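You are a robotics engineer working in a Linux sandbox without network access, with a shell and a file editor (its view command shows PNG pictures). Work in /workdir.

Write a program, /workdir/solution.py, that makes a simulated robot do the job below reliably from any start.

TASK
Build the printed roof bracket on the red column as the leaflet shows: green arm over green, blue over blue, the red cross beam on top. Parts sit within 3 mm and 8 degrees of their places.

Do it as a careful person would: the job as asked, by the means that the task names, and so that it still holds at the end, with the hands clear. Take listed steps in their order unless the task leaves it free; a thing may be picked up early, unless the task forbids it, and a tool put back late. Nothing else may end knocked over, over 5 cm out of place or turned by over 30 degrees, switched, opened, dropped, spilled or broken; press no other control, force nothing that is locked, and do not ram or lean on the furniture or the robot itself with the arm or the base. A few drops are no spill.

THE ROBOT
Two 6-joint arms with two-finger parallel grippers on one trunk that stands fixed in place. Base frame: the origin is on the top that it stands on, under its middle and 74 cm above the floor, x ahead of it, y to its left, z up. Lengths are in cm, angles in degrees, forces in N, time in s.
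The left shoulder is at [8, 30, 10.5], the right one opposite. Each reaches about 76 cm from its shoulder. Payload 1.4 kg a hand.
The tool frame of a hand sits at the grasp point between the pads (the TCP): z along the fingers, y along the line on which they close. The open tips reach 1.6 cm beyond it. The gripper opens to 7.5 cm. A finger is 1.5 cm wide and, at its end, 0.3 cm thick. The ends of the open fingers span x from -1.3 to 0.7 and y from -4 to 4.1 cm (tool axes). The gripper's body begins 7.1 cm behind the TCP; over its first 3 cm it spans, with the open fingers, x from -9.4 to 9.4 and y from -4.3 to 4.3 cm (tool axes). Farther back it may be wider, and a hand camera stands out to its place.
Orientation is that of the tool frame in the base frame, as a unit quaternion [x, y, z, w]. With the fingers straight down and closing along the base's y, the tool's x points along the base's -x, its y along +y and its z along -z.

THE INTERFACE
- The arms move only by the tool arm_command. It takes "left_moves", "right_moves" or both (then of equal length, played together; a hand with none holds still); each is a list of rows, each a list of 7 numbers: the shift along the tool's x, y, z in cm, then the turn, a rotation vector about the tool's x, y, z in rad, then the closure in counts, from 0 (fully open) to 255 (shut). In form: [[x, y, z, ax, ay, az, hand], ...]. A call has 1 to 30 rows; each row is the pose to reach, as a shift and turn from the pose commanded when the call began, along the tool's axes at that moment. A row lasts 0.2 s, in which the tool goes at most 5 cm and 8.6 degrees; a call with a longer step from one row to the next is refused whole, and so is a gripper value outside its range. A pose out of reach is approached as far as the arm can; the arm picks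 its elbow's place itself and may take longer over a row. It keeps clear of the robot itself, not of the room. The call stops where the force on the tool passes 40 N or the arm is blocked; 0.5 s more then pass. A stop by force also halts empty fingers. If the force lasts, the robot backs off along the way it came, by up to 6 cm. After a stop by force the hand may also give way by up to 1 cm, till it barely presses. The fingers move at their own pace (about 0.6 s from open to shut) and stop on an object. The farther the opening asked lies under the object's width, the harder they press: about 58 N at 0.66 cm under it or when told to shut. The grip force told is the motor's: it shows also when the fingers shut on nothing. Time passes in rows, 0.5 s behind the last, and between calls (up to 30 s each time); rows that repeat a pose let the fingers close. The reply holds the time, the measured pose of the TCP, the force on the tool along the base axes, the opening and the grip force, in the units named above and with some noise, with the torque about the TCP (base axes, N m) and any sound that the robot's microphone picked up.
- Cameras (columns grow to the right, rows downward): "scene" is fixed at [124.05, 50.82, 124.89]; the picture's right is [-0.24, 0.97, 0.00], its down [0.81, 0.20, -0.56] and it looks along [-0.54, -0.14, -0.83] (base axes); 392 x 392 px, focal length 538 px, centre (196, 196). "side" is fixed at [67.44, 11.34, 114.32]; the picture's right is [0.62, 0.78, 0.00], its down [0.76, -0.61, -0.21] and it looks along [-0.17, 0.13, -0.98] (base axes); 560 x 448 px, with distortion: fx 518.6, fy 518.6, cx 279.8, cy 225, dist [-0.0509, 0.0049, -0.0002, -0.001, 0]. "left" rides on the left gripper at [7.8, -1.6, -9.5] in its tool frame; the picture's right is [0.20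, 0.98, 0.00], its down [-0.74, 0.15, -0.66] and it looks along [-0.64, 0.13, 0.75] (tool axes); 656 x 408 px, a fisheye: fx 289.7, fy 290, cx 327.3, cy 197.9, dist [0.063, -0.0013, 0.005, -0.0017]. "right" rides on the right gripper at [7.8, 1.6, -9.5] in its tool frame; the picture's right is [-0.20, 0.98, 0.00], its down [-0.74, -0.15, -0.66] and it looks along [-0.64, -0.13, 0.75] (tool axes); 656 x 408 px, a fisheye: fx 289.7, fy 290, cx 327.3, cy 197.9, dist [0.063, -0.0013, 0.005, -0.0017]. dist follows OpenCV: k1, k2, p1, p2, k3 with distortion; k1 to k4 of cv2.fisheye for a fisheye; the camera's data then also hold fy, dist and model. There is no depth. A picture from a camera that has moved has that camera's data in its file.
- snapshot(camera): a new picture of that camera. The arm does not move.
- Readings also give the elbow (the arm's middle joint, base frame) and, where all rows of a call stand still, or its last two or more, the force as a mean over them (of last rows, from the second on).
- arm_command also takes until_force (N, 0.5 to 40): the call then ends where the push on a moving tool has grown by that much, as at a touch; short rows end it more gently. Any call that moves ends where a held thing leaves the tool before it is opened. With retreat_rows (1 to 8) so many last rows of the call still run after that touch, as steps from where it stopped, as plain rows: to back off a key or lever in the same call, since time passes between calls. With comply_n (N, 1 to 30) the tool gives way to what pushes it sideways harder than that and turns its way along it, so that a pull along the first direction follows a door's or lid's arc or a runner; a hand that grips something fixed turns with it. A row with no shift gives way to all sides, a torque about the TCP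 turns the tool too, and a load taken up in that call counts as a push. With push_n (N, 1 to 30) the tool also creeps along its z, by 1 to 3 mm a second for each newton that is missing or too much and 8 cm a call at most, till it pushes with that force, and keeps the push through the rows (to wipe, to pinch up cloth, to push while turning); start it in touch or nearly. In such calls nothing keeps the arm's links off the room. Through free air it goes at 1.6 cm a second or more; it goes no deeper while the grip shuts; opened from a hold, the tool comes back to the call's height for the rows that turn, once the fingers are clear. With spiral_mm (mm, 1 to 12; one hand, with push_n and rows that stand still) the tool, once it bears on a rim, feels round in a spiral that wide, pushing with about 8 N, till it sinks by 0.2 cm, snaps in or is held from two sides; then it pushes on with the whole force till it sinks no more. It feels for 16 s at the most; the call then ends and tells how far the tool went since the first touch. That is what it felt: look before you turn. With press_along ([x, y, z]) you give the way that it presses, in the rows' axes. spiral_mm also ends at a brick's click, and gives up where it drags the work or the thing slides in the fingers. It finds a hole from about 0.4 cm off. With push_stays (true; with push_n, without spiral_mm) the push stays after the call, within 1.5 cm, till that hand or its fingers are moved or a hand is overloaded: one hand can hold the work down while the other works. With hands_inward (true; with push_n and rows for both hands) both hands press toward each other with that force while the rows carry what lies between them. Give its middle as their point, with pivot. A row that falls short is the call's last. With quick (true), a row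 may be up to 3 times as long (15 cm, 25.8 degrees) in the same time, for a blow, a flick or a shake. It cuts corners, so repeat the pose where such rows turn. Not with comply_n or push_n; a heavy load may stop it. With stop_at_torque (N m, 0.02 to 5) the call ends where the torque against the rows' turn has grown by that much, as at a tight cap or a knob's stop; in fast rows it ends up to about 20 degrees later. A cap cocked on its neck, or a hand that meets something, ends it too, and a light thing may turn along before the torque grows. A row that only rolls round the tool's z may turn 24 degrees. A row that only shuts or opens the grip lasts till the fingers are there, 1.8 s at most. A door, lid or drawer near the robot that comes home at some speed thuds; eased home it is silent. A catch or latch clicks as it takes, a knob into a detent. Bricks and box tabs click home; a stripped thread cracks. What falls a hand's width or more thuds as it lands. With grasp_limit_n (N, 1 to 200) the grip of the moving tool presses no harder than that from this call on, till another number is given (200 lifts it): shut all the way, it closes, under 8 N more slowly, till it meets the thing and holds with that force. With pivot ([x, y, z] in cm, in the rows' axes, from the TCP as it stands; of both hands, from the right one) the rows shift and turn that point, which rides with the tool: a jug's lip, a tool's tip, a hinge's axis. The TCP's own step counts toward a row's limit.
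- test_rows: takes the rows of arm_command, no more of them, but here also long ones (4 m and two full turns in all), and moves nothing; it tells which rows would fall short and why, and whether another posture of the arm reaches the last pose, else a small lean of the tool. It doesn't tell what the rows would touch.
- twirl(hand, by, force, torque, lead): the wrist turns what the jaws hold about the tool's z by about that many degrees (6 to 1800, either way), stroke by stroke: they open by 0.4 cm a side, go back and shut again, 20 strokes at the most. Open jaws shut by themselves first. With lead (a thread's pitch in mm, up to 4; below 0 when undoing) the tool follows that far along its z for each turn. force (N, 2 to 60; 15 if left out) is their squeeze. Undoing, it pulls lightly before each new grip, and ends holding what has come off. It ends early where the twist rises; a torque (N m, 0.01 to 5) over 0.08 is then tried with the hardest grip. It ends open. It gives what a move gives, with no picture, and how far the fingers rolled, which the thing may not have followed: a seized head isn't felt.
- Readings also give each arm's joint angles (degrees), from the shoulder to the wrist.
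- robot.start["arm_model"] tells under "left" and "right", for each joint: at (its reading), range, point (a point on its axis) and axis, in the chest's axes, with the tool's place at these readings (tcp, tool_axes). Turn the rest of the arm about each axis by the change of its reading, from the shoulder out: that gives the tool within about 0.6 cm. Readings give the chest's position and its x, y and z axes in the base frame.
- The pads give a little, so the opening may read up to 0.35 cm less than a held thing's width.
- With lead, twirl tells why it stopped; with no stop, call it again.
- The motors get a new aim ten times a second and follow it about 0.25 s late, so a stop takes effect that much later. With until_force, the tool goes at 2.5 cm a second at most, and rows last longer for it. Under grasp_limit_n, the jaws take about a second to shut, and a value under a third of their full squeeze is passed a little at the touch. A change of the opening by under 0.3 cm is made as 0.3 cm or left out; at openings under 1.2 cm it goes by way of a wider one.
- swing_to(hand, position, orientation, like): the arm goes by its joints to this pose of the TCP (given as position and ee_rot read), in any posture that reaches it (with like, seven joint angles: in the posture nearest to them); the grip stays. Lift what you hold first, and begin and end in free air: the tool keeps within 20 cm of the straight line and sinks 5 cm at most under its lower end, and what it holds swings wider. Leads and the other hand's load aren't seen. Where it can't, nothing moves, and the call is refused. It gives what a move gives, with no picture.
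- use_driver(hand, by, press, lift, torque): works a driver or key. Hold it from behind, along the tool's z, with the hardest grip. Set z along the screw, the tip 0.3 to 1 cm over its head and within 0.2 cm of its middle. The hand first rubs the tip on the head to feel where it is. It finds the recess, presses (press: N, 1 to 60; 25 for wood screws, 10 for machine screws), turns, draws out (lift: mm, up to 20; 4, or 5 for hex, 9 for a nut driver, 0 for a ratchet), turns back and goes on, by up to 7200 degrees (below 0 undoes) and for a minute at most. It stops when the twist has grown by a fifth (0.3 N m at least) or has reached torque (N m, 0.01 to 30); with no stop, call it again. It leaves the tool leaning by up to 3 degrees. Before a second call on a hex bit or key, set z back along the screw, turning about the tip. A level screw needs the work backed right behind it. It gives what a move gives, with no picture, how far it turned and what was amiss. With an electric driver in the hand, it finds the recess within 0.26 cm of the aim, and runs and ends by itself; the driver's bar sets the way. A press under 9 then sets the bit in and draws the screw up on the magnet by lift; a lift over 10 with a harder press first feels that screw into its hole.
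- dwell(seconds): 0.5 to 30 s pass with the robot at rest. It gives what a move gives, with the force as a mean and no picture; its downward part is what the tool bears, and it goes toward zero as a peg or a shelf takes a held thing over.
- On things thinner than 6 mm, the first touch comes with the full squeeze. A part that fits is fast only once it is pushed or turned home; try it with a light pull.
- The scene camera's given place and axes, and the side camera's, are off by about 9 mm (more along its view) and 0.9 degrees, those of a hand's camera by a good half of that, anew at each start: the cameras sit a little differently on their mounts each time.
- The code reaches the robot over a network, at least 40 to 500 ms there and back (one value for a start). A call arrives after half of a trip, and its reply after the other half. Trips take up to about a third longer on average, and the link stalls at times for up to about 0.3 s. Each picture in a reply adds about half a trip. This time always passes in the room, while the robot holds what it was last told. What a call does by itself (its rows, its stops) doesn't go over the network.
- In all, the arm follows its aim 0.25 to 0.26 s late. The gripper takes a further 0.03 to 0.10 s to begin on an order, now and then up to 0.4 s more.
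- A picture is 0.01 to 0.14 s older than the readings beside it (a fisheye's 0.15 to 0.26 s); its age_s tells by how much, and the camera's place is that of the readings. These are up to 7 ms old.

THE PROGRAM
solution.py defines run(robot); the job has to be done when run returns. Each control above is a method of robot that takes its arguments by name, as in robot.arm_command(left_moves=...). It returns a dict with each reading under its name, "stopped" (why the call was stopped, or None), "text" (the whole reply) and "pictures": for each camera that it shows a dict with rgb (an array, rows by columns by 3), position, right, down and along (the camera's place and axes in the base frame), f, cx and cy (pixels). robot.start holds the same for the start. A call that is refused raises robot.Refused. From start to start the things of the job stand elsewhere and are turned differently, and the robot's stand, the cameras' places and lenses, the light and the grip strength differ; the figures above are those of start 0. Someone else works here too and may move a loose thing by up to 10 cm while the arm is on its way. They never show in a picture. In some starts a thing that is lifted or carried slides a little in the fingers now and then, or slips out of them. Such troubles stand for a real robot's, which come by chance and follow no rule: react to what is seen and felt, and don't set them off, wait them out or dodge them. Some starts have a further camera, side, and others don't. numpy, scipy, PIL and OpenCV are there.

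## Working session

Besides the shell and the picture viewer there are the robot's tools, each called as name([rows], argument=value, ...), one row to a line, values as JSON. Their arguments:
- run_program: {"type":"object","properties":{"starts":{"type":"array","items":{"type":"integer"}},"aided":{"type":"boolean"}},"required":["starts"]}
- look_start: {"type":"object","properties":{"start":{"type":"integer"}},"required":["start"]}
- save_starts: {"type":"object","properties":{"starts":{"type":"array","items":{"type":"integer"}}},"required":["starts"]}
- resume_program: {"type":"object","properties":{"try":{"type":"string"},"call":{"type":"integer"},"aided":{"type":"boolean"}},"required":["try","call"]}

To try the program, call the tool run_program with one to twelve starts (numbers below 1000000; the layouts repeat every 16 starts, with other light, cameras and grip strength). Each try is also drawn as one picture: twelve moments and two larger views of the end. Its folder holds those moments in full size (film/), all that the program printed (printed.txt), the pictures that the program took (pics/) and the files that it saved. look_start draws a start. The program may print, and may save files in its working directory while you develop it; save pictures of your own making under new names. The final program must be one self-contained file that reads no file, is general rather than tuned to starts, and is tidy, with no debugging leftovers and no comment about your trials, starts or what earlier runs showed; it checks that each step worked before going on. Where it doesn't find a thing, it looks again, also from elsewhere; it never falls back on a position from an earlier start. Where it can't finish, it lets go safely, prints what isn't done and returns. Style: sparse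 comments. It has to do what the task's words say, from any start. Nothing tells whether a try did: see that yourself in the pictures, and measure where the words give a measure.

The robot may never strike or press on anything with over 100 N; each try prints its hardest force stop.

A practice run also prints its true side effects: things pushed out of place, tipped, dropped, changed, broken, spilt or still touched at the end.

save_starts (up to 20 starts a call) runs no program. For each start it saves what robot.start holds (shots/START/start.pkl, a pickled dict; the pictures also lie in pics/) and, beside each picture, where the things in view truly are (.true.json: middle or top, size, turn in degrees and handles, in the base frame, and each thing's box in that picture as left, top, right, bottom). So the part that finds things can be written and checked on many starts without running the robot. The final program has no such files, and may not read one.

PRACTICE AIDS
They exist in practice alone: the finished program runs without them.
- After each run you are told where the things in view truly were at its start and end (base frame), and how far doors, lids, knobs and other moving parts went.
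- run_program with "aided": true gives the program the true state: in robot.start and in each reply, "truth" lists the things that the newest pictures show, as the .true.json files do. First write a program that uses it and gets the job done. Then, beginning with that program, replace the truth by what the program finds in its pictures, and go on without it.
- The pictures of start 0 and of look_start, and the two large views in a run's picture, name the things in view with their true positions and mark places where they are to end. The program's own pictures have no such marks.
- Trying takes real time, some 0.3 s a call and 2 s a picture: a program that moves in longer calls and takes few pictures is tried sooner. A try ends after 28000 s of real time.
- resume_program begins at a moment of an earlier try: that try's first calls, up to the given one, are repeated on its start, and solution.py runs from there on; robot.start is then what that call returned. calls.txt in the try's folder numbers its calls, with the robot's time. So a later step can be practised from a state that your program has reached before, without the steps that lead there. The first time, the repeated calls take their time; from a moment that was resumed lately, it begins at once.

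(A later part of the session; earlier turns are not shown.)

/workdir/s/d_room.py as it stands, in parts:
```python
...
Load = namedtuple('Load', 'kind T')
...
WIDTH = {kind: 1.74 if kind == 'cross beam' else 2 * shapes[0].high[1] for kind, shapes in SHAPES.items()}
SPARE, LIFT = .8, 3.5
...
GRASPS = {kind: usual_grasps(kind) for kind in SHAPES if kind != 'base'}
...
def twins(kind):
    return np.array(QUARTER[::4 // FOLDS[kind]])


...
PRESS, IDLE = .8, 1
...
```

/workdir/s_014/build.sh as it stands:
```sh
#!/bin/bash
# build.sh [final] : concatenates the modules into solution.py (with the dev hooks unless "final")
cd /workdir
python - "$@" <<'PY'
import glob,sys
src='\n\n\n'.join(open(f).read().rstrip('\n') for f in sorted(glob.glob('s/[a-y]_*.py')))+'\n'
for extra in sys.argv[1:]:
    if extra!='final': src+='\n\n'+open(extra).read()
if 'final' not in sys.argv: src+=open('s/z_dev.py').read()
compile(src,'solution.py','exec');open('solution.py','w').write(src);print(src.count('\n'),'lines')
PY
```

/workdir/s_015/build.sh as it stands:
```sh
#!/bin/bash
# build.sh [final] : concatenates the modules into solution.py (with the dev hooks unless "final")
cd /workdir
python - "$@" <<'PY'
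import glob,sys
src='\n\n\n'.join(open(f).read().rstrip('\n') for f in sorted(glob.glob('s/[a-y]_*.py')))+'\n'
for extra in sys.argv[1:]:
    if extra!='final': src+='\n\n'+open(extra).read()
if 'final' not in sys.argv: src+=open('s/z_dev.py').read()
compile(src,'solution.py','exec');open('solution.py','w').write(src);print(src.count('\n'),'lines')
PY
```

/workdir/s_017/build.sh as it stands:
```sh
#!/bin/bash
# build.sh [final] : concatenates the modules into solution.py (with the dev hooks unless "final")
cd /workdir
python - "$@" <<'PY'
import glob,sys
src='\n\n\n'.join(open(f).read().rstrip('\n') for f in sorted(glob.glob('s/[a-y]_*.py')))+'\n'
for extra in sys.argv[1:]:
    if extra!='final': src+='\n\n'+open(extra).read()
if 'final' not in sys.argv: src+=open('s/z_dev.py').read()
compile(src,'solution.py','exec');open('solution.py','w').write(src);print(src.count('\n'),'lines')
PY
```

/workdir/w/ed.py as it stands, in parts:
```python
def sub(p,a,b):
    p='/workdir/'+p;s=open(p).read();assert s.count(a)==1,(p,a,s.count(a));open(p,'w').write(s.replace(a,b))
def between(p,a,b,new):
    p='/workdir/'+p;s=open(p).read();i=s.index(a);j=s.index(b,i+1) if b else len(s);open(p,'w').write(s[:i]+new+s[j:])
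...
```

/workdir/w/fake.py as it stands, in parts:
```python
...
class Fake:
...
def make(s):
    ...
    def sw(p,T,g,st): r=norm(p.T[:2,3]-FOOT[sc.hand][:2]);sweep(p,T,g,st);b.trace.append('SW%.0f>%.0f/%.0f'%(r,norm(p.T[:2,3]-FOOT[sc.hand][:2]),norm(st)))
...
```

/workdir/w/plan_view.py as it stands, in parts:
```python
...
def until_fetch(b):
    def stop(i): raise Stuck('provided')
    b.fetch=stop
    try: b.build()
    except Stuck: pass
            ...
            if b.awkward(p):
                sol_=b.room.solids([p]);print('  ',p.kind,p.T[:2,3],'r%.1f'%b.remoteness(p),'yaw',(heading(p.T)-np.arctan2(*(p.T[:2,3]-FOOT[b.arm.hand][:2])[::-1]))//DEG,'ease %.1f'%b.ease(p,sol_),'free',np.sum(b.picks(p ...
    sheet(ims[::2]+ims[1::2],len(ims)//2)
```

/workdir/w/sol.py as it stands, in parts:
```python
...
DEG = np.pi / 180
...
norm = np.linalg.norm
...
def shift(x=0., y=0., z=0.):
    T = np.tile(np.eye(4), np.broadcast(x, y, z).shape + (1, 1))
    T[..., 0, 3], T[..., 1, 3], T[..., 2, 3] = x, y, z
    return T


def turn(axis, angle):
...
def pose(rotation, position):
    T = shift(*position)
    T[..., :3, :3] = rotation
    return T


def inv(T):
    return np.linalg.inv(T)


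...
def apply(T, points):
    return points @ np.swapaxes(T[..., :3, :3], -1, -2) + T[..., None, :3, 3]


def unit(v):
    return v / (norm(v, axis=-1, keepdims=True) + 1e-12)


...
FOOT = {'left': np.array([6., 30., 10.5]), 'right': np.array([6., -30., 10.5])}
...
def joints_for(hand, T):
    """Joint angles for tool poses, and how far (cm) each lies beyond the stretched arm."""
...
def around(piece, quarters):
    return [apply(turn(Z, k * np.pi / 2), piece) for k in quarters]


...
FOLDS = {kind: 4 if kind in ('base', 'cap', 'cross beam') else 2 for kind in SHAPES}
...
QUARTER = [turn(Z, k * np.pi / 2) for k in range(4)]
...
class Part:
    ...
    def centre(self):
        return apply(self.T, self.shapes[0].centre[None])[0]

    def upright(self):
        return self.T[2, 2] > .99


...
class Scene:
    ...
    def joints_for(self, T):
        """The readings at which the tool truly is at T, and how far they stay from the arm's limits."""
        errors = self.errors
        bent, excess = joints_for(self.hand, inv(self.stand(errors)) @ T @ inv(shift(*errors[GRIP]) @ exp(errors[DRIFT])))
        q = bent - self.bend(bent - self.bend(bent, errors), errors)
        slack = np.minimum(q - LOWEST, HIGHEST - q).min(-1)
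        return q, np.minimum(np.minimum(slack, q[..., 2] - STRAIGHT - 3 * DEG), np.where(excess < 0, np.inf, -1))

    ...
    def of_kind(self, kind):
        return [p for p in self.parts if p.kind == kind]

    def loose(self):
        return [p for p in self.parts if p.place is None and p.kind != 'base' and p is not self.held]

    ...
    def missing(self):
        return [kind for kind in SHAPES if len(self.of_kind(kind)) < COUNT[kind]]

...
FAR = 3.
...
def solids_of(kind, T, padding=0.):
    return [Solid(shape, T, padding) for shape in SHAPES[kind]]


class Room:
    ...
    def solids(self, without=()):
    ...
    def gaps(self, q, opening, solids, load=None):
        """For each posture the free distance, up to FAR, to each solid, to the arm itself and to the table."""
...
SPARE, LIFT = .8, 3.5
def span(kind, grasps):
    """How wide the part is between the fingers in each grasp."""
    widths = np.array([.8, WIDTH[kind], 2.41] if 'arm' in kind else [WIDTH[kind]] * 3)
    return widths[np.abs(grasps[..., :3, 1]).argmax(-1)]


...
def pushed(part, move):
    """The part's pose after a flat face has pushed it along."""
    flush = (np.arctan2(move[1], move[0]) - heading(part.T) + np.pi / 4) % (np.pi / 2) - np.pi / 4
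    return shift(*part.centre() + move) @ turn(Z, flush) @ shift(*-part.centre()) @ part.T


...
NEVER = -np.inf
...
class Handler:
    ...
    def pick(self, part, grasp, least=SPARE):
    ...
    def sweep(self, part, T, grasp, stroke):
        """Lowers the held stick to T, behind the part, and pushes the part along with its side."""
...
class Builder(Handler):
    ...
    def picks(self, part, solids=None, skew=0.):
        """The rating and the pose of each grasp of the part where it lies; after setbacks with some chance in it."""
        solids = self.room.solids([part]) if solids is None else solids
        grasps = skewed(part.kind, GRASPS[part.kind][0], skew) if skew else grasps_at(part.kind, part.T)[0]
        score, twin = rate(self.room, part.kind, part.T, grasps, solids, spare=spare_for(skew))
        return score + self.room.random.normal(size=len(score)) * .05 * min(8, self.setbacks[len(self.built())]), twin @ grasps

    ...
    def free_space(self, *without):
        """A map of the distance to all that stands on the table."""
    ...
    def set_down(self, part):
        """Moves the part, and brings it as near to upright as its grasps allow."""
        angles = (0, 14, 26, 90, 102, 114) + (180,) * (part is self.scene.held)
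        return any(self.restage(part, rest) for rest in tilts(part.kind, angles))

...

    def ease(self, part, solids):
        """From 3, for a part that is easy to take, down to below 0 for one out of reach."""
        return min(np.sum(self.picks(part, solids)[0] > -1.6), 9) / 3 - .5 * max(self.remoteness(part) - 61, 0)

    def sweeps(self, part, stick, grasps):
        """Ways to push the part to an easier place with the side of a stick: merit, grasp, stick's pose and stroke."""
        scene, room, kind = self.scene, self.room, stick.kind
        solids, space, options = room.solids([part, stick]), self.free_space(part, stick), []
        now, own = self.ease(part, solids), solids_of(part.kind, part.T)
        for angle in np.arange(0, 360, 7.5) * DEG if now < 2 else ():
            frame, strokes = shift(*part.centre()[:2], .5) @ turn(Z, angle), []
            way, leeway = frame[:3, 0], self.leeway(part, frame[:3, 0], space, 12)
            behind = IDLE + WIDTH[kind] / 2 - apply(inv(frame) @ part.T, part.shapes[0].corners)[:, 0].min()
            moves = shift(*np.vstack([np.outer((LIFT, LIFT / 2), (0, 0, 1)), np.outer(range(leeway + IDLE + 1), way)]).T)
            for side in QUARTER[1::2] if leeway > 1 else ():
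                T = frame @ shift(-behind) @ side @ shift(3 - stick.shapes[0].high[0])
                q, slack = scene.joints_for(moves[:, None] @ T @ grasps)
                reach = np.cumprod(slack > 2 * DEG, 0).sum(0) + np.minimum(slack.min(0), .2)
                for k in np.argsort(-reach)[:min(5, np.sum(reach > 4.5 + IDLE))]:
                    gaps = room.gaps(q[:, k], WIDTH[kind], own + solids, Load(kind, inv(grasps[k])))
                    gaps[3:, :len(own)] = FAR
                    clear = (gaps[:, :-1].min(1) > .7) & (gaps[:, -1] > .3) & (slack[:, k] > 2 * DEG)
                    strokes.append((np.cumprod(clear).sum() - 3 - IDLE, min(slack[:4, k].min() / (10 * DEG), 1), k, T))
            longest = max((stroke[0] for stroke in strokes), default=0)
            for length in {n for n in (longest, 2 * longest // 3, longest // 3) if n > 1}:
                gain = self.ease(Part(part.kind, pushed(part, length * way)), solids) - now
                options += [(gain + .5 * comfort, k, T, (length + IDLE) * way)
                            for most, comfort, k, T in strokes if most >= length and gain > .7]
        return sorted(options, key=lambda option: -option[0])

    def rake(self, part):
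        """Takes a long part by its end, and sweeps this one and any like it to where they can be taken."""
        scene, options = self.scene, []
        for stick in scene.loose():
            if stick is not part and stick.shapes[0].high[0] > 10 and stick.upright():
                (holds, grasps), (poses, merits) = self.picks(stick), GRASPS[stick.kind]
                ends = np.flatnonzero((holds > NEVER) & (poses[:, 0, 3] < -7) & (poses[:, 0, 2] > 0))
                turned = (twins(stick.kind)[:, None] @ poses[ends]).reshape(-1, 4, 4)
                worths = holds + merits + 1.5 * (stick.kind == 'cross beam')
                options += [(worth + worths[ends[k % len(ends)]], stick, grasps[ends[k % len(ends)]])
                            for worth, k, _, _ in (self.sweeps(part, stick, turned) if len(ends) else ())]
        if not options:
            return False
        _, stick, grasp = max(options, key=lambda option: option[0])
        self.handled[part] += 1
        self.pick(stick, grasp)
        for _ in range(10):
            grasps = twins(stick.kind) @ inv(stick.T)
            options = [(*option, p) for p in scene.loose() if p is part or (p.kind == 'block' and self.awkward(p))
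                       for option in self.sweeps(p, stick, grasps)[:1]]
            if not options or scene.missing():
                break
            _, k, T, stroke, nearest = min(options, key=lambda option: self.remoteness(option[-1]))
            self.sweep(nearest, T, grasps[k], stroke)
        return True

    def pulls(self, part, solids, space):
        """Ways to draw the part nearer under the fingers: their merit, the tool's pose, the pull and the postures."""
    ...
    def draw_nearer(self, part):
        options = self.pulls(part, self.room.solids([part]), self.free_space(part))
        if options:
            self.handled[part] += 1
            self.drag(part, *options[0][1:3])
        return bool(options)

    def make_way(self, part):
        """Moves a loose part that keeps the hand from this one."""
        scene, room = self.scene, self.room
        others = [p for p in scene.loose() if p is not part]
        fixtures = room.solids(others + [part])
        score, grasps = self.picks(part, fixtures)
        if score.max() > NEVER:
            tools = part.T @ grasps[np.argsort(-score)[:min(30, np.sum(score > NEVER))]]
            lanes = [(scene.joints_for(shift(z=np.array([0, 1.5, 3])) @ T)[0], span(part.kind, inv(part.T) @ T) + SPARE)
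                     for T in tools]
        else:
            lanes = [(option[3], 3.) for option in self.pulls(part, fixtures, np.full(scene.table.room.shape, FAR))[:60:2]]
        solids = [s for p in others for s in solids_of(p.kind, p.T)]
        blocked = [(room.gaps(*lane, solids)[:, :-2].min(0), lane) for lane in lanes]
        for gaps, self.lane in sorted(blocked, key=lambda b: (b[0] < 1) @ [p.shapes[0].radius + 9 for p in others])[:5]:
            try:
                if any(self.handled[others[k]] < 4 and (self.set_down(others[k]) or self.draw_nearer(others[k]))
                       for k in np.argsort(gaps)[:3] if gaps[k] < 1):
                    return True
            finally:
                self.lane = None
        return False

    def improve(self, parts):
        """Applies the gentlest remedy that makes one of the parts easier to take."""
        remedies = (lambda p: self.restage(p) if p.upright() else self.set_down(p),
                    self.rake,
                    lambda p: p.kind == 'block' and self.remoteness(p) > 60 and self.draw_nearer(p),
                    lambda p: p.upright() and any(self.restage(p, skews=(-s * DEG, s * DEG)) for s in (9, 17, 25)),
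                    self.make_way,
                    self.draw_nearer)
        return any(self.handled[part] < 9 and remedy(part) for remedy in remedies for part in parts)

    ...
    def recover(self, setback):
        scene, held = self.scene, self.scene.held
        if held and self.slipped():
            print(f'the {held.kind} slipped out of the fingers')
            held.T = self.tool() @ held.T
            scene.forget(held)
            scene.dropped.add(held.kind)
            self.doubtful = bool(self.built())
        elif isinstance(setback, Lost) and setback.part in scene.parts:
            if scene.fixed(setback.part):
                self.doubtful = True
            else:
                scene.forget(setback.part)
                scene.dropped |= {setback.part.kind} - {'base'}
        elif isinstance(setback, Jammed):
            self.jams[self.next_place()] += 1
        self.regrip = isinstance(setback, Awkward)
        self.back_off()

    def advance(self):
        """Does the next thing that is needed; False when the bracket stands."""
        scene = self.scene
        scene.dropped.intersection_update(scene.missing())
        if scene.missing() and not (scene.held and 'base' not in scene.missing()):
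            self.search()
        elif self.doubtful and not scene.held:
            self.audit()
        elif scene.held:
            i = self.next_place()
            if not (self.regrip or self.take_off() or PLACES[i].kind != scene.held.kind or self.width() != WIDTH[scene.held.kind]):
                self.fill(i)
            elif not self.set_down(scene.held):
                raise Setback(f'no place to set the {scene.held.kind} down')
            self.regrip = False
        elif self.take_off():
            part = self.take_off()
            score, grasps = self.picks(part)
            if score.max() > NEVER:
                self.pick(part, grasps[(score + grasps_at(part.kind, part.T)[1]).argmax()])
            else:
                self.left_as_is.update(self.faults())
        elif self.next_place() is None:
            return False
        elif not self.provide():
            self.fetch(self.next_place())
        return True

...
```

View /workdir/w/a.png

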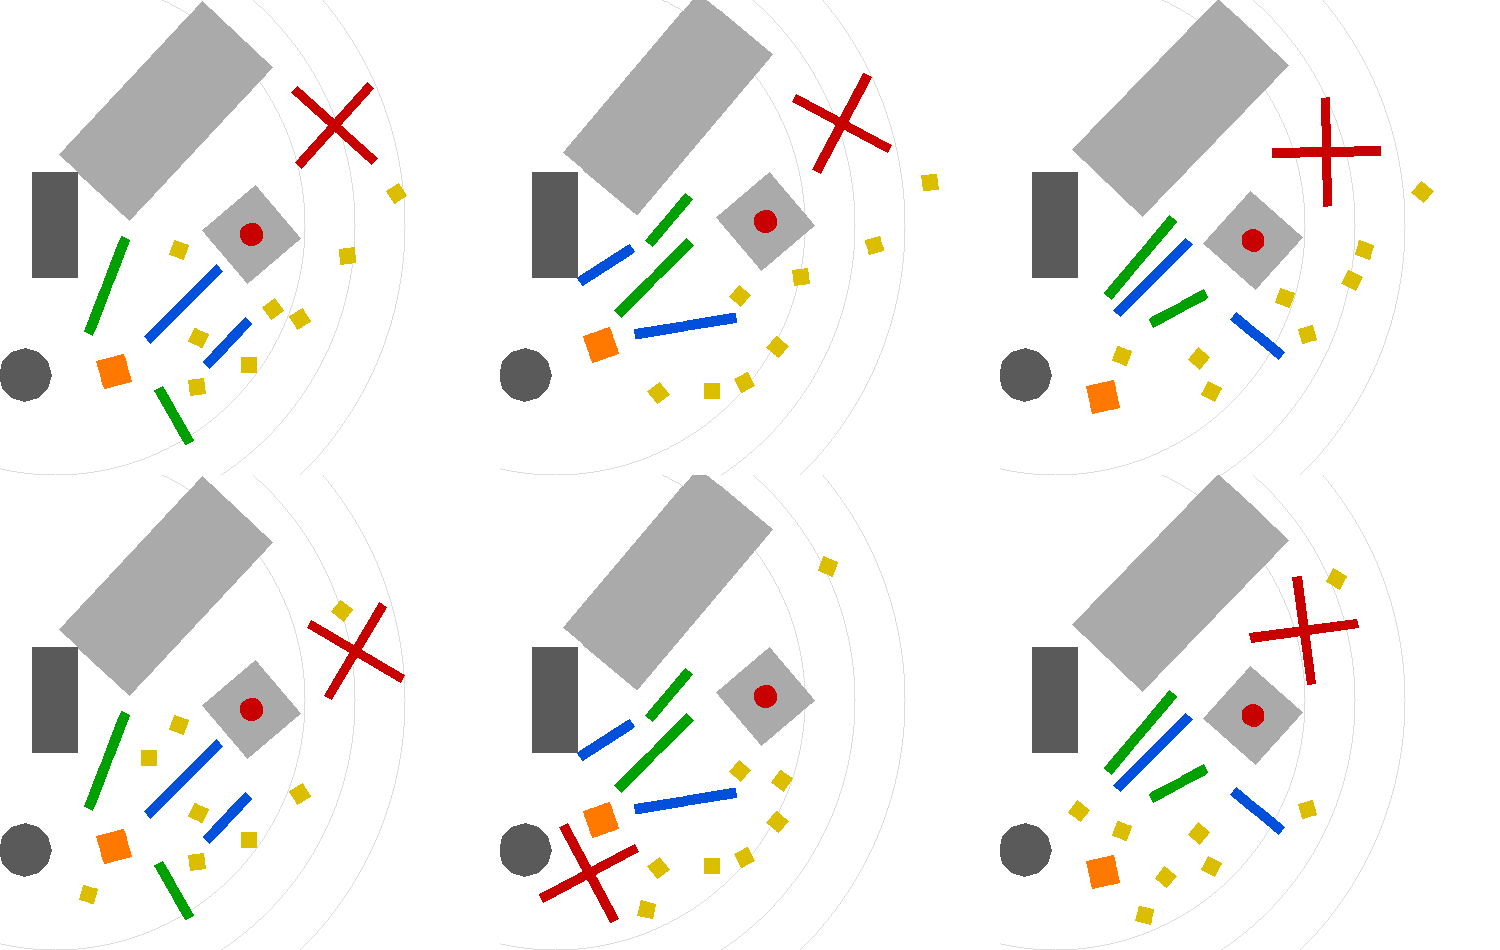

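```bash
cd /workdir/w; export OMP_NUM_THREADS=1; cat > u4.py <<'E'
from plan_view import *
for s,xy,yaw in ((9,(60.6,56.7),-139),(8,(63.45,47.9),125),(14,(62.3,54.2),-54)):
    b=make(s);room,sc=b.room,b.scene;f=FOOT[sc.hand]
    p=max([p for p in sc.loose() if p.kind=='block'],key=b.remoteness);cb=sc.of_kind('cross beam')[0]
    so=room.solids([p,cb])
    print(s)
    t=time.time()
    for r in (64,61,58,55,52):
        row=[]
        for az in range(-30,36,6):
            a=az*DEG;T=shift(f[0]+r*np.cos(a),f[1]+r*np.sin(a))
            row.append('%2d/%2d'%tuple(min(99,np.sum(b.picks(Part('block',T@turn(Z,a+y*DEG)),room.solids(sc.loose()))[0]>-1.6)) for y in (0,45)))
        print(r,' '.join(row))
    print((time.time()-t)/110)
    if s==9:
      for r in (64,61,58,55):
        a=-25*DEG;T=shift(f[0]+r*np.cos(a),f[1]+r*np.sin(a))
        print(r,[int(np.sum(b.picks(Part('block',T@turn(Z,a+y*DEG)),room.solids(sc.loose()))[0]>-1.6)) for y in range(-45,46,9)])
E
python u4.py
```

```text
9
64  1/ 0  1/ 0  1/ 0  1/ 0  1/ 0  0/ 0  0/ 0  0/ 0  0/ 0  0/ 0  0/ 0
61  2/ 2  2/ 2  2/ 2  2/ 1  1/ 1  1/ 1  1/ 1  0/ 0  0/ 0  0/ 0  0/ 0
58  3/ 4  3/ 4  3/ 3  3/ 3  2/ 3  0/ 4  0/ 2  1/ 1  0/ 0  0/ 0  0/ 0
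55  4/ 6  4/ 6  4/ 5  4/ 3  3/ 3  0/ 5  0/ 4  2/ 2  1/ 1  0/ 0  0/ 0
52  6/ 8  6/ 7  6/ 7  6/ 4  5/ 4  2/ 0  2/ 7  3/ 0  2/ 0  1/ 0  0/ 0
0.009979358586398038
64 [0, 0, 1, 1, 1, 1, 1, 1, 1, 0, 0]
61 [2, 1, 2, 2, 2, 2, 2, 2, 2, 1, 2]
58 [4, 3, 3, 3, 3, 3, 3, 3, 3, 3, 4]
55 [6, 6, 11, 4, 4, 4, 4, 4, 11, 6, 6]
8
64  1/ 0  1/ 0  1/ 0  1/ 0  1/ 0  0/ 0  0/ 0  0/ 0  0/ 0  0/ 0  0/ 0
61  2/ 2  2/ 2  2/ 2  2/ 1  1/ 2  1/ 1  0/ 1  0/ 0  0/ 0  0/ 0  0/ 0
58  3/ 4  3/ 4  3/ 3  3/ 3  2/ 4  2/ 2  1/ 2  1/ 0  0/ 0  0/ 0  0/ 0
55  4/ 6  4/ 6  4/ 5  3/ 5  3/ 5  0/ 4  2/ 2  0/ 0  0/ 0  0/ 0  0/ 0
52  6/ 7  6/ 7  6/ 5  5/ 4  2/ 7  0/ 7  2/ 3  1/ 2  0/ 1  0/ 0  0/ 0
0.009229246052828701
14
64  1/ 0  1/ 0  1/ 0  1/ 0  1/ 0  0/ 0  1/ 0  0/ 0  0/ 0  0/ 0  0/ 0
61  2/ 2  2/ 2  2/ 2  2/ 1  1/ 2  1/ 1  2/ 1  1/ 1  0/ 0  0/ 0  0/ 0
58  3/ 4  3/ 4  3/ 3  2/ 3  2/ 4  2/ 4  2/ 2  2/ 2  1/ 1  0/ 0  0/ 0
55  4/ 6  4/ 5  4/ 5  3/ 5  1/ 5  0/ 6  3/ 5  2/ 2  2/ 2  0/ 0  0/ 0
52  6/ 7  6/ 7  6/ 4  5/ 4  2/ 7  0/ 7  5/ 7  3/ 4  3/ 2  1/ 2  0/ 0
0.01029999472878196
```

```bash
cd /workdir/w; export OMP_NUM_THREADS=1; cat > e1.py <<'E'
from ed import *
between(G,'    def ease(self','    def sweeps(self','''    def grips(self, part, solids, move=None):
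        """How many good grasps the part offers, if need be after it has been pushed."""
        return np.sum(self.picks(part if move is None else Part(part.kind, pushed(part, move)), solids)[0] > -1.6)

    def havens(self, part):
        """The moves that would take the part to where it is easy to take, loose things aside."""
        out, fixtures = (part.centre() - FOOT[self.arm.hand]) * (1, 1, 0), self.room.solids(self.scene.loose())
        moves = [turn(Z, angle * DEG)[:3, :3] @ unit(out) * r - out for angle in range(-42, 43, 6) for r in (40, 46, 52, 57)]
        return np.array([move for move in moves if self.grips(part, fixtures, move) > 2] or [-out])

''')
sub(G,"""        now, own = self.ease(part, solids), solids_of(part.kind, part.T)
        for angle in np.arange(0, 360, 7.5) * DEG if now < 2 else ():
""","""        now, own, havens = self.grips(part, solids), solids_of(part.kind, part.T), self.havens(part)
        for angle in np.arange(0, 360, 7.5) * DEG if now < 2 else ():
""")
sub(G,"""                gain = self.ease(Part(part.kind, pushed(part, length * way)), solids) - now
""","""                nearer = norm(havens, axis=1).min() - norm(havens - length * way, axis=1).min()
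                gain = .3 * nearer + .4 * (min(self.grips(part, solids, length * way), 5) - now)
""")
sub(G,"if most >= length and gain > .7]","if most >= length and gain > .5]")
sub(G,"""            self.sweep(nearest, T, grasps[k], stroke)
        return True
""","""            self.sweep(nearest, T, grasps[k], stroke)
        self.lane = next(iter(self.lanes(part)), None) if part in scene.parts else None
        return True
""")
between(G,'    def make_way(self','    def improve(self','''    def lanes(self, part):
        """Postures and opening of the ways in which the hand could get at the part, were no loose thing around."""
        scene, fixtures = self.scene, self.room.solids(self.scene.loose())
        score, grasps = self.picks(part, fixtures)
        if score.max() == NEVER:
            return [(option[3], 3.) for option in self.pulls(part, fixtures, np.full(scene.table.room.shape, FAR))[:60:2]]
        return [(scene.joints_for(shift(z=np.array([0, 1.5, 3])) @ part.T @ grasp)[0], span(part.kind, grasp) + SPARE)
                for grasp in grasps[np.argsort(-score)[:min(30, np.sum(score > NEVER))]]]

    def make_way(self, part):
        """Moves a loose part that keeps the hand from this one."""
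        others = [p for p in self.scene.loose() if p is not part]
        solids = [s for p in others for s in solids_of(p.kind, p.T)]
        blocked = [(self.room.gaps(*lane, solids)[:, :-2].min(0), lane) for lane in self.lanes(part)]
        for gaps, self.lane in sorted(blocked, key=lambda b: (b[0] < 1) @ [p.shapes[0].radius + 9 for p in others])[:5]:
            if any(self.handled[others[k]] < 4 and (self.set_down(others[k]) or self.draw_nearer(others[k]))
                   for k in np.argsort(gaps)[:3] if gaps[k] < 1):
                return True
        self.lane = None
        return False

''')
sub(G,"""        self.regrip = isinstance(setback, Awkward)
""","""        self.lane, self.regrip = None, isinstance(setback, Awkward)
""")
sub(G,"""        scene.dropped.intersection_update(scene.missing())
""","""        scene.dropped.intersection_update(scene.missing())
        if not scene.held:
            self.lane = None
""")
E
python e1.py; sed -i "s/'ease %.1f'%b.ease(p,sol_)/'grips',b.grips(p,sol_)/" plan_view.py; cat ed.py | head -20; cat load.py | head -20; ../s/build.sh; (timeout 500 python plan_view.py 2 5 > o1.txt; cp a.png a1.png) & sleep 2; time timeout 500 python plan_view.py 8 9 14; wait; cat o1.txt
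```

```text
def sub(p,a,b):
    p='/workdir/'+p;s=open(p).read();assert s.count(a)==1,(p,a,s.count(a));open(p,'w').write(s.replace(a,b))
def between(p,a,b,new):
    p='/workdir/'+p;s=open(p).read();i=s.index(a);j=s.index(b,i+1) if b else len(s);open(p,'w').write(s[:i]+new+s[j:])
A,B,C,D,E,F,G,Z='s/a_geometry.py s/b_vision.py s/c_scene.py s/d_room.py s/e_arm.py s/f_hand.py s/g_job.py s/z_dev.py'.split()
import sys,time,pickle,json,glob,os
import numpy as np
np.set_printoptions(precision=2,suppress=True,linewidth=190)
SRC=''.join(open(f).read() for f in sorted(glob.glob('/workdir/s/[a-y]_*.py')))
open('/workdir/w/sol.py','w').write(SRC)
sys.path.insert(0,'/workdir/w')
from sol import *
import sol
NAME={'cap block':'cap','bearing block':'block','column base':'base'}
def truth_of(s):
    out={}
    for f in glob.glob(f'/workdir/shots/{s%16}/pics/*.true.json')+glob.glob(f'/workdir/shots/{s%16+16}/pics/*.true.json'):
        for x in json.load(open(f))['things']: out[(x['name'],tuple(x['centre']))]=x
    return [(NAME.get(x['name'],x['name']),shift(*x['centre'][:2])@turn(Z,x['yaw']*DEG)) for x in out.values()]
def overlay(view,sc,q,gap,s=1.5,extra=[]):
    im=cv2.resize(np.clip(view.image,0,255).astype(np.uint8)[:,:,::-1],None,fx=s,fy=s,interpolation=cv2.INTER_CUBIC)
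    b=sc.bodies(q,gap)+extra;e,c=view.outline(b,[i for i,x in enumerate(b) if x.part is not None])
    if len(c):
        off,ok=view.fine_border(e,c,1.5);ok=(ok&(np.abs(off)<1)).any(0)
        for (x,y),k in zip(view.project(e.rays),ok): cv2.circle(im,(int((x+.5)*s*16-8),int((y+.5)*s*16-8)),12,(255,255,255) if k else (255,0,255),-1,cv2.LINE_AA,4)
2414 lines
8 B* B* B* B* CB* B* B* CB SW69>64/11 SW64>60/7 SW60>60/7 CB SW60>57/7 B*
9 B* CB* B*
   block [81.  38.5] r75.5 yaw -181.0 grips 0 free 0 pulls 0 handled 0
14 B* B* B* dB74-3@20/74 CB SW71>64/9 SW64>54/13 B*
2 B* B* CB SW68>59/13 SW73>70/11 B* CB SW70>66/12 SW66>57/13 SW76>74/9 SW74>72/12 B* CB SW72>68/10 SW68>63/7 SW63>57/8 B*
5 B* B* CB SW66>54/13 B* CB SW70>60/13 SW60>51/13 SW76>75/5 B* CB SW75>73/10 SW73>70/9 SW70>68/13 SW68>59/13 B*
real	1m49.945s
user	1m46.849s
sys	0m1.472s
```

```bash
cd /workdir/w; export OMP_NUM_THREADS=1; cat > e1.py <<'E'
from ed import *
sub(G,"""        now, own, havens = self.grips(part, solids), solids_of(part.kind, part.T), self.havens(part)
        for angle in np.arange(0, 360, 7.5) * DEG if now < 2 else ():
""","""        if self.grips(part, solids) > 1:
            return []
        own, havens = solids_of(part.kind, part.T), self.havens(part)

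        def ease(move):
            beyond = max(norm((part.centre() + move - FOOT[scene.hand])[:2]) - 69, 0)
            return .4 * min(self.grips(part, solids, move), 5) - .3 * norm(havens - move, axis=1).min() - 1.5 * beyond

        now = ease(np.zeros(3))
        for angle in np.arange(0, 360, 7.5) * DEG:
""")
sub(G,"""                nearer = norm(havens, axis=1).min() - norm(havens - length * way, axis=1).min()
                gain = .3 * nearer + .4 * (min(self.grips(part, solids, length * way), 5) - now)
""","""                gain = ease(length * way) - now
""")
sub(G,'''    def grips(self, part, solids, move=None):
        """How many good grasps the part offers, if need be after it has been pushed."""
        return np.sum(self.picks(part if move is None else Part(part.kind, pushed(part, move)), solids)[0] > -1.6)
''','''    def grips(self, part, solids, move=np.zeros(3)):
        """How many good grasps the part offers, after it has been pushed by `move`."""
        return np.sum(self.picks(Part(part.kind, pushed(part, move)) if move.any() else part, solids)[0] > -1.6)
''')
E
python e1.py;  (timeout 500 python plan_view.py 14 8 > o1.txt; cp a.png a1.png) & sleep 2; time timeout 500 python plan_view.py 9; wait; cat o1.txt
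```

```text
9 B* CB* B* CB SW75>74/6 SW74>72/5 SW72>70/5 SW70>68/5 SW68>68/4
   block [71.21 48.5 ] r67.8 yaw -174.0 grips 0 free 0 pulls 0 handled 1
14 B* B* B* CB SW74>72/6 SW72>70/4 SW70>68/5 CB SW68>69/9 SW69>57/13 B*
8 B* B* B* B* CB* B* B* CB SW69>64/11 SW64>60/7 SW60>60/7
   block [65.01 42.09] r60.2 yaw 93.0 grips 0 free 2 pulls 0 handled 1
real	0m34.993s
user	0m33.652s
sys	0m0.957s
```

```bash
cd /workdir/w; export OMP_NUM_THREADS=1; cat > e1.py <<'E'
from ed import *
between(G,'    def grips(self','    def pulls(self','''    def grips(self, part, move=np.zeros(3)):
        """How many good grasps the part offers, loose things aside, after it has been pushed by `move`."""
        moved = Part(part.kind, pushed(part, move)) if move.any() else part
        return np.sum(self.picks(moved, self.room.solids(self.scene.loose()))[0] > -1.6)

    def sweeps(self, part, stick, grasps, move=np.zeros(3)):
        """Ways to push the part on from `move` with a stick's side: direction, most cm, comfort, grasp, stick's pose."""
        scene, room, kind = self.scene, self.room, stick.kind
        solids, space, options = room.solids([part, stick]), self.free_space(part, stick), []
        part = Part(part.kind, shift(*move) @ part.T)
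        own = solids_of(part.kind, part.T)
        for angle in np.arange(0, 360, 7.5) * DEG:
            frame = shift(*part.centre()[:2], .5) @ turn(Z, angle)
            way, leeway = frame[:3, 0], self.leeway(part, frame[:3, 0], space, 12)
            behind = IDLE + WIDTH[kind] / 2 - apply(inv(frame) @ part.T, part.shapes[0].corners)[:, 0].min()
            moves = shift(*np.vstack([np.outer((LIFT, LIFT / 2), (0, 0, 1)), np.outer(range(leeway + IDLE + 1), way)]).T)
            for side in QUARTER[1::2] if leeway > 1 else ():
                T = frame @ shift(-behind) @ side @ shift(3 - stick.shapes[0].high[0])
                q, slack = scene.joints_for(moves[:, None] @ T @ grasps)
                reach = np.cumprod(slack > 2 * DEG, 0).sum(0) + np.minimum(slack.min(0), .2)
                for k in np.argsort(-reach)[:min(5, np.sum(reach > 4.5 + IDLE))]:
                    gaps = room.gaps(q[:, k], WIDTH[kind], own + solids, Load(kind, inv(grasps[k])))
                    gaps[3:, :len(own)] = FAR
                    clear = (gaps[:, :-1].min(1) > .7) & (gaps[:, -1] > .3) & (slack[:, k] > 2 * DEG)
                    options.append((way, np.cumprod(clear).sum() - 3 - IDLE, min(slack[:4, k].min() / (10 * DEG), 1), k, T))
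        return [option for option in options if option[1] > 1]

    def course(self, part, stick, grasps):
        """Points, a cm apart, along a series of sweeps that leaves the part where it can be taken; None if there is none."""
        out, still = (part.centre() - FOOT[self.arm.hand]) * (1, 1, 0), np.zeros(3)
        havens = [turn(Z, angle * DEG)[:3, :3] @ unit(out) * r - out for angle in range(-42, 43, 6) for r in (40, 46, 52, 57)]
        havens = np.array([move for move in havens if self.grips(part, move) > 2] or [-out])
        paths, visited = [(0, 0, [still])], []
        while paths and len(visited) < 25:
            _, count, path = paths.pop(np.argmin([cost for cost, _, _ in paths]))
            here = path[-1]
            if count and self.grips(part, here) > 2:
                return part.centre() + path
            if all(norm(here - move) > 3 for move in visited):
                visited.append(here)
                for *way, n in {(*way, n) for way, most, *_ in self.sweeps(part, stick, grasps, here)
                                for n in (most, 2 * most // 3, most // 3) if n > 1}:
                    onward = path + [here + np.multiply(way, k + 1) for k in range(n)]
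                    paths.append((3 * count + norm(havens - onward[-1], axis=1).min(), count + 1, onward))

    def onward(self, part, stick, grasps, course):
        """The sweeps that bring the part farther along the course: their merit, the grasp, the stick's pose and stroke."""
        def progress(point):
            return np.max(np.arange(len(course)) - 1.5 * norm(course - point, axis=1))

        options, centre = [], part.centre()
        for way, most, comfort, k, T in self.sweeps(part, stick, grasps):
            gain, n = max((progress(centre + n * way) - progress(centre), n) for n in range(2, most + 1))
            if gain > 1:
                options.append((.3 * gain + .5 * comfort, k, T, (n + IDLE) * way))
        return options

    def rake(self, part):
        """Takes a long part by its end, and sweeps this one to where it can be taken."""
        scene = self.scene
        sticks = [p for p in scene.loose() if p is not part and p.shapes[0].high[0] > 10 and p.upright()]
        for stick in sorted(sticks, key=lambda p: p.kind != 'cross beam') if self.grips(part) < 2 else ():
            (holds, grasps), (poses, merits) = self.picks(stick), GRASPS[stick.kind]
            ends = np.flatnonzero((holds > NEVER) & (poses[:, 0, 3] < -7) & (poses[:, 0, 2] > 0))
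            turned, ends = (twins(stick.kind)[:, None] @ poses[ends]).reshape(-1, 4, 4), np.tile(ends, FOLDS[stick.kind])
            course = self.course(part, stick, turned) if len(ends) else None
            if course is not None:
                break
        else:
            return False
        _, best = max((merit + (holds + merits)[ends[k]], ends[k]) for merit, k, _, _ in self.onward(part, stick, turned, course))
        self.handled[part] += 1
        self.pick(stick, grasps[best])
        for _ in range(10):
            grasps = twins(stick.kind) @ inv(stick.T)
            options = [] if scene.missing() or self.grips(part) > 2 else self.onward(part, stick, grasps, course)
            if not options:
                break
            _, k, T, stroke = max(options, key=lambda option: option[0])
            self.sweep(part, T, grasps[k], stroke)
        self.lane = next(iter(self.lanes(part)), None)
        return True

''')
E
python e1.py; sed -i "s/b.grips(p,sol_)/b.grips(p)/" plan_view.py; grep -n "def pushed" -A4 ../s/d_room.py; (timeout 500 python plan_view.py 14 8 > o1.txt; cp a.png a1.png) & sleep 2; time timeout 500 python plan_view.py 9; wait; cat o1.txt
```

```text
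264:def pushed(part, move):
265-    """The part's pose after a flat face has pushed it along."""
266-    flush = (np.arctan2(move[1], move[0]) - heading(part.T) + np.pi / 4) % (np.pi / 2) - np.pi / 4
267-    return shift(*part.centre() + move) @ turn(Z, flush) @ shift(*-part.centre()) @ part.T
268-
9 B* CB* B* CB SW75>74/7 SW74>73/5 SW73>71/5
   block [74.27 50.68] r71.3 yaw -160.0 grips 0 free 0 pulls 0 handled 1
14 B* B* B* CB SW74>72/6 SW72>70/4 SW70>69/3 CB SW69>66/4 SW66>65/3 SW65>57/10 B*
8 B* B* B* B* CB* B* B* CB SW69>64/11 CB SW64>64/8 SW64>57/9 SW57>52/6 B*
real	0m48.267s
user	0m46.267s
sys	0m1.159s
```

```bash
cd /workdir/w; export OMP_NUM_THREADS=1; cat > u4.py <<'E'
from plan_view import *
b=make(9);room,sc=b.room,b.scene;f=FOOT[sc.hand]
co=b.course;sw=b.sweeps
pol=lambda P:'%.0f/%.0f'%(norm((P-f)[:2]),np.degrees(np.arctan2(*(P-f)[1::-1])))
def c(p,st,g):
    t=time.time();r=co(p,st,g);print('course',st.kind,pol(st.centre()),len(g),sorted({round(np.degrees(np.arccos(-x[2,2]))) for x in g}),None if r is None else [pol(x) for x in r[::3]]+[pol(r[-1])],'t%.0f'%(time.time()-t));return r
def s(p,st,g,m=np.zeros(3)):
    r=sw(p,st,g,m);d={}
    for way,most,_,k,T in r:
        a=round((np.degrees(np.arctan2(way[1],way[0])-np.arctan2(*(p.centre()+m-f)[1::-1])))%360);d[a]=max(d.get(a,0),int(most))
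    print('   ',pol(p.centre()+m),len(g),d);return r
b.course=c;b.sweeps=s
until_fetch(b);print(b.trace)
E
python u4.py | cut -c1-230
```

```text
    75/6 56 {99: 4, 106: 6, 114: 5}
    74/10 56 {42: 3, 110: 4, 117: 4, 297: 5, 305: 4}
    72/13 56 {115: 4, 122: 4, 302: 5, 310: 4}
    70/16 56 {89: 2, 119: 4, 277: 3}
    68/19 56 {86: 4, 94: 3, 124: 4, 274: 3, 281: 3}
    76/12 56 {296: 3, 303: 3}
    66/21 56 {1: 2, 84: 3, 91: 8, 99: 7, 129: 4, 271: 7, 279: 7, 286: 3}
    66/15 56 {15: 4, 22: 6, 82: 4, 90: 7, 120: 3, 127: 6, 270: 8, 277: 4, 337: 2}
    63/20 56 {348: 3, 355: 5, 25: 3, 33: 4, 78: 2, 85: 6, 130: 3, 265: 6, 273: 4, 280: 2}
    63/24 56 {88: 5, 96: 4, 103: 5}
    63/14 56 {16: 8, 23: 9, 31: 7, 158: 6, 166: 5, 196: 6, 203: 7, 263: 3}
    56/12 56 {3: 7, 11: 6, 18: 10, 123: 2, 131: 4, 183: 7, 191: 6, 198: 6, 213: 4, 221: 5}
course cross beam 54/23 56 [22, 30, 38, 45] ['75/6', '74/9', '73/11', '72/13', '70/15', '69/17', '67/19', '66/21', '66/19', '66/16', '65/17', '63/19', '63/18', '63/15', '61/14', '58/12', '55/11', '52/11', '52/11'] t17
    75/6 56 {99: 4, 106: 6, 114: 5}
    75/6 4 {106: 6}
    74/11 4 {109: 4, 297: 5}
    73/14 4 {114: 4, 301: 4}
    71/17 4 {118: 4, 306: 4}
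    71/17 72 {118: 4, 306: 4}
    74/14 72 {113: 4, 301: 3}
    70/20 72 {}
course cross beam 53/20 72 [15, 22, 30, 38, 45] None t4
    71/17 44 {}
course long green arm 22/-28 44 [0, 8, 15, 22, 30] None t1
    71/17 56 {306: 3}
course long blue arm 33/-38 56 [0, 8, 15, 22, 30, 38, 45] None t1
['B*', 'CB*', 'B*', 'CB', 'SW75>74/7', 'SW74>73/5', 'SW73>71/5']
```

```bash
cd /workdir/w; export OMP_NUM_THREADS=1; cat > e1.py <<'E'
from ed import *
sub(G,"""            for side in QUARTER[1::2] if leeway > 1 else ():
                T = frame @ shift(-behind) @ side @ shift(3 - stick.shapes[0].high[0])
""","""            for side, slope in itertools.product(QUARTER[1::2], (0, 12)) if leeway > 1 else ():
                T = frame @ shift(-behind) @ side @ shift(2.5) @ turn(Y, slope * DEG) @ shift(-stick.shapes[0].high[0])
""")
sub(G,"[:min(5, np.sum(reach > 4.5 + IDLE))]","[:min(4, np.sum(reach > 4.5 + IDLE))]")
sub(G,"""                    options.append((way, np.cumprod(clear).sum() - 3 - IDLE, min(slack[:4, k].min() / (10 * DEG), 1), k, T))
""","""                    comfort = min(slack[:4, k].min() / (10 * DEG), 1) - .05 * slope
                    options.append((way, np.cumprod(clear).sum() - 3 - IDLE, comfort, k, T))
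""")
E
python e1.py; timeout 400 python u4.py | cut -c1-250
```

```text
    75/6 56 {39: 3, 106: 5, 114: 5}
    74/10 56 {5: 2, 42: 3, 95: 2, 110: 4, 117: 4, 297: 5, 305: 5}
    72/13 56 {10: 2, 17: 3, 92: 3, 100: 6, 115: 4, 122: 4, 287: 8, 295: 5, 310: 4}
    70/16 56 {14: 2, 22: 2, 89: 4, 97: 2, 104: 5, 112: 12, 119: 4, 277: 3, 292: 9, 299: 5}
    68/19 56 {19: 2, 86: 4, 94: 4, 101: 6, 109: 9, 116: 12, 124: 4, 274: 3, 281: 12, 289: 12, 296: 9, 304: 5}
    76/12 56 {303: 3}
    67/22 56 {91: 3, 98: 6, 106: 5, 113: 8, 278: 3, 286: 3, 293: 9, 301: 4}
    66/25 56 {87: 4, 95: 7, 102: 5, 275: 7}
    64/28 56 {99: 2, 107: 3, 114: 4}
    67/29 56 {91: 2, 99: 7, 279: 7}
    62/32 56 {}
    66/31 56 {}
    66/35 56 {}
course cross beam 54/23 56 [22, 30, 38, 45] None t29
    75/6 44 {}
course long green arm 22/-28 44 [0, 8, 15, 22, 30] None t1
    75/6 56 {106: 6, 114: 5}
    74/10 56 {110: 4, 117: 4, 297: 5, 305: 4}
    72/13 56 {92: 2, 100: 5, 115: 4, 122: 4, 287: 8, 295: 4, 302: 5, 310: 4}
    70/16 56 {119: 4, 292: 8, 299: 5, 307: 5, 314: 3}
    68/19 56 {94: 3}
course long blue arm 33/-38 56 [0, 8, 15, 22, 30, 38, 45] None t5
['B*', 'CB*', 'B*']
```

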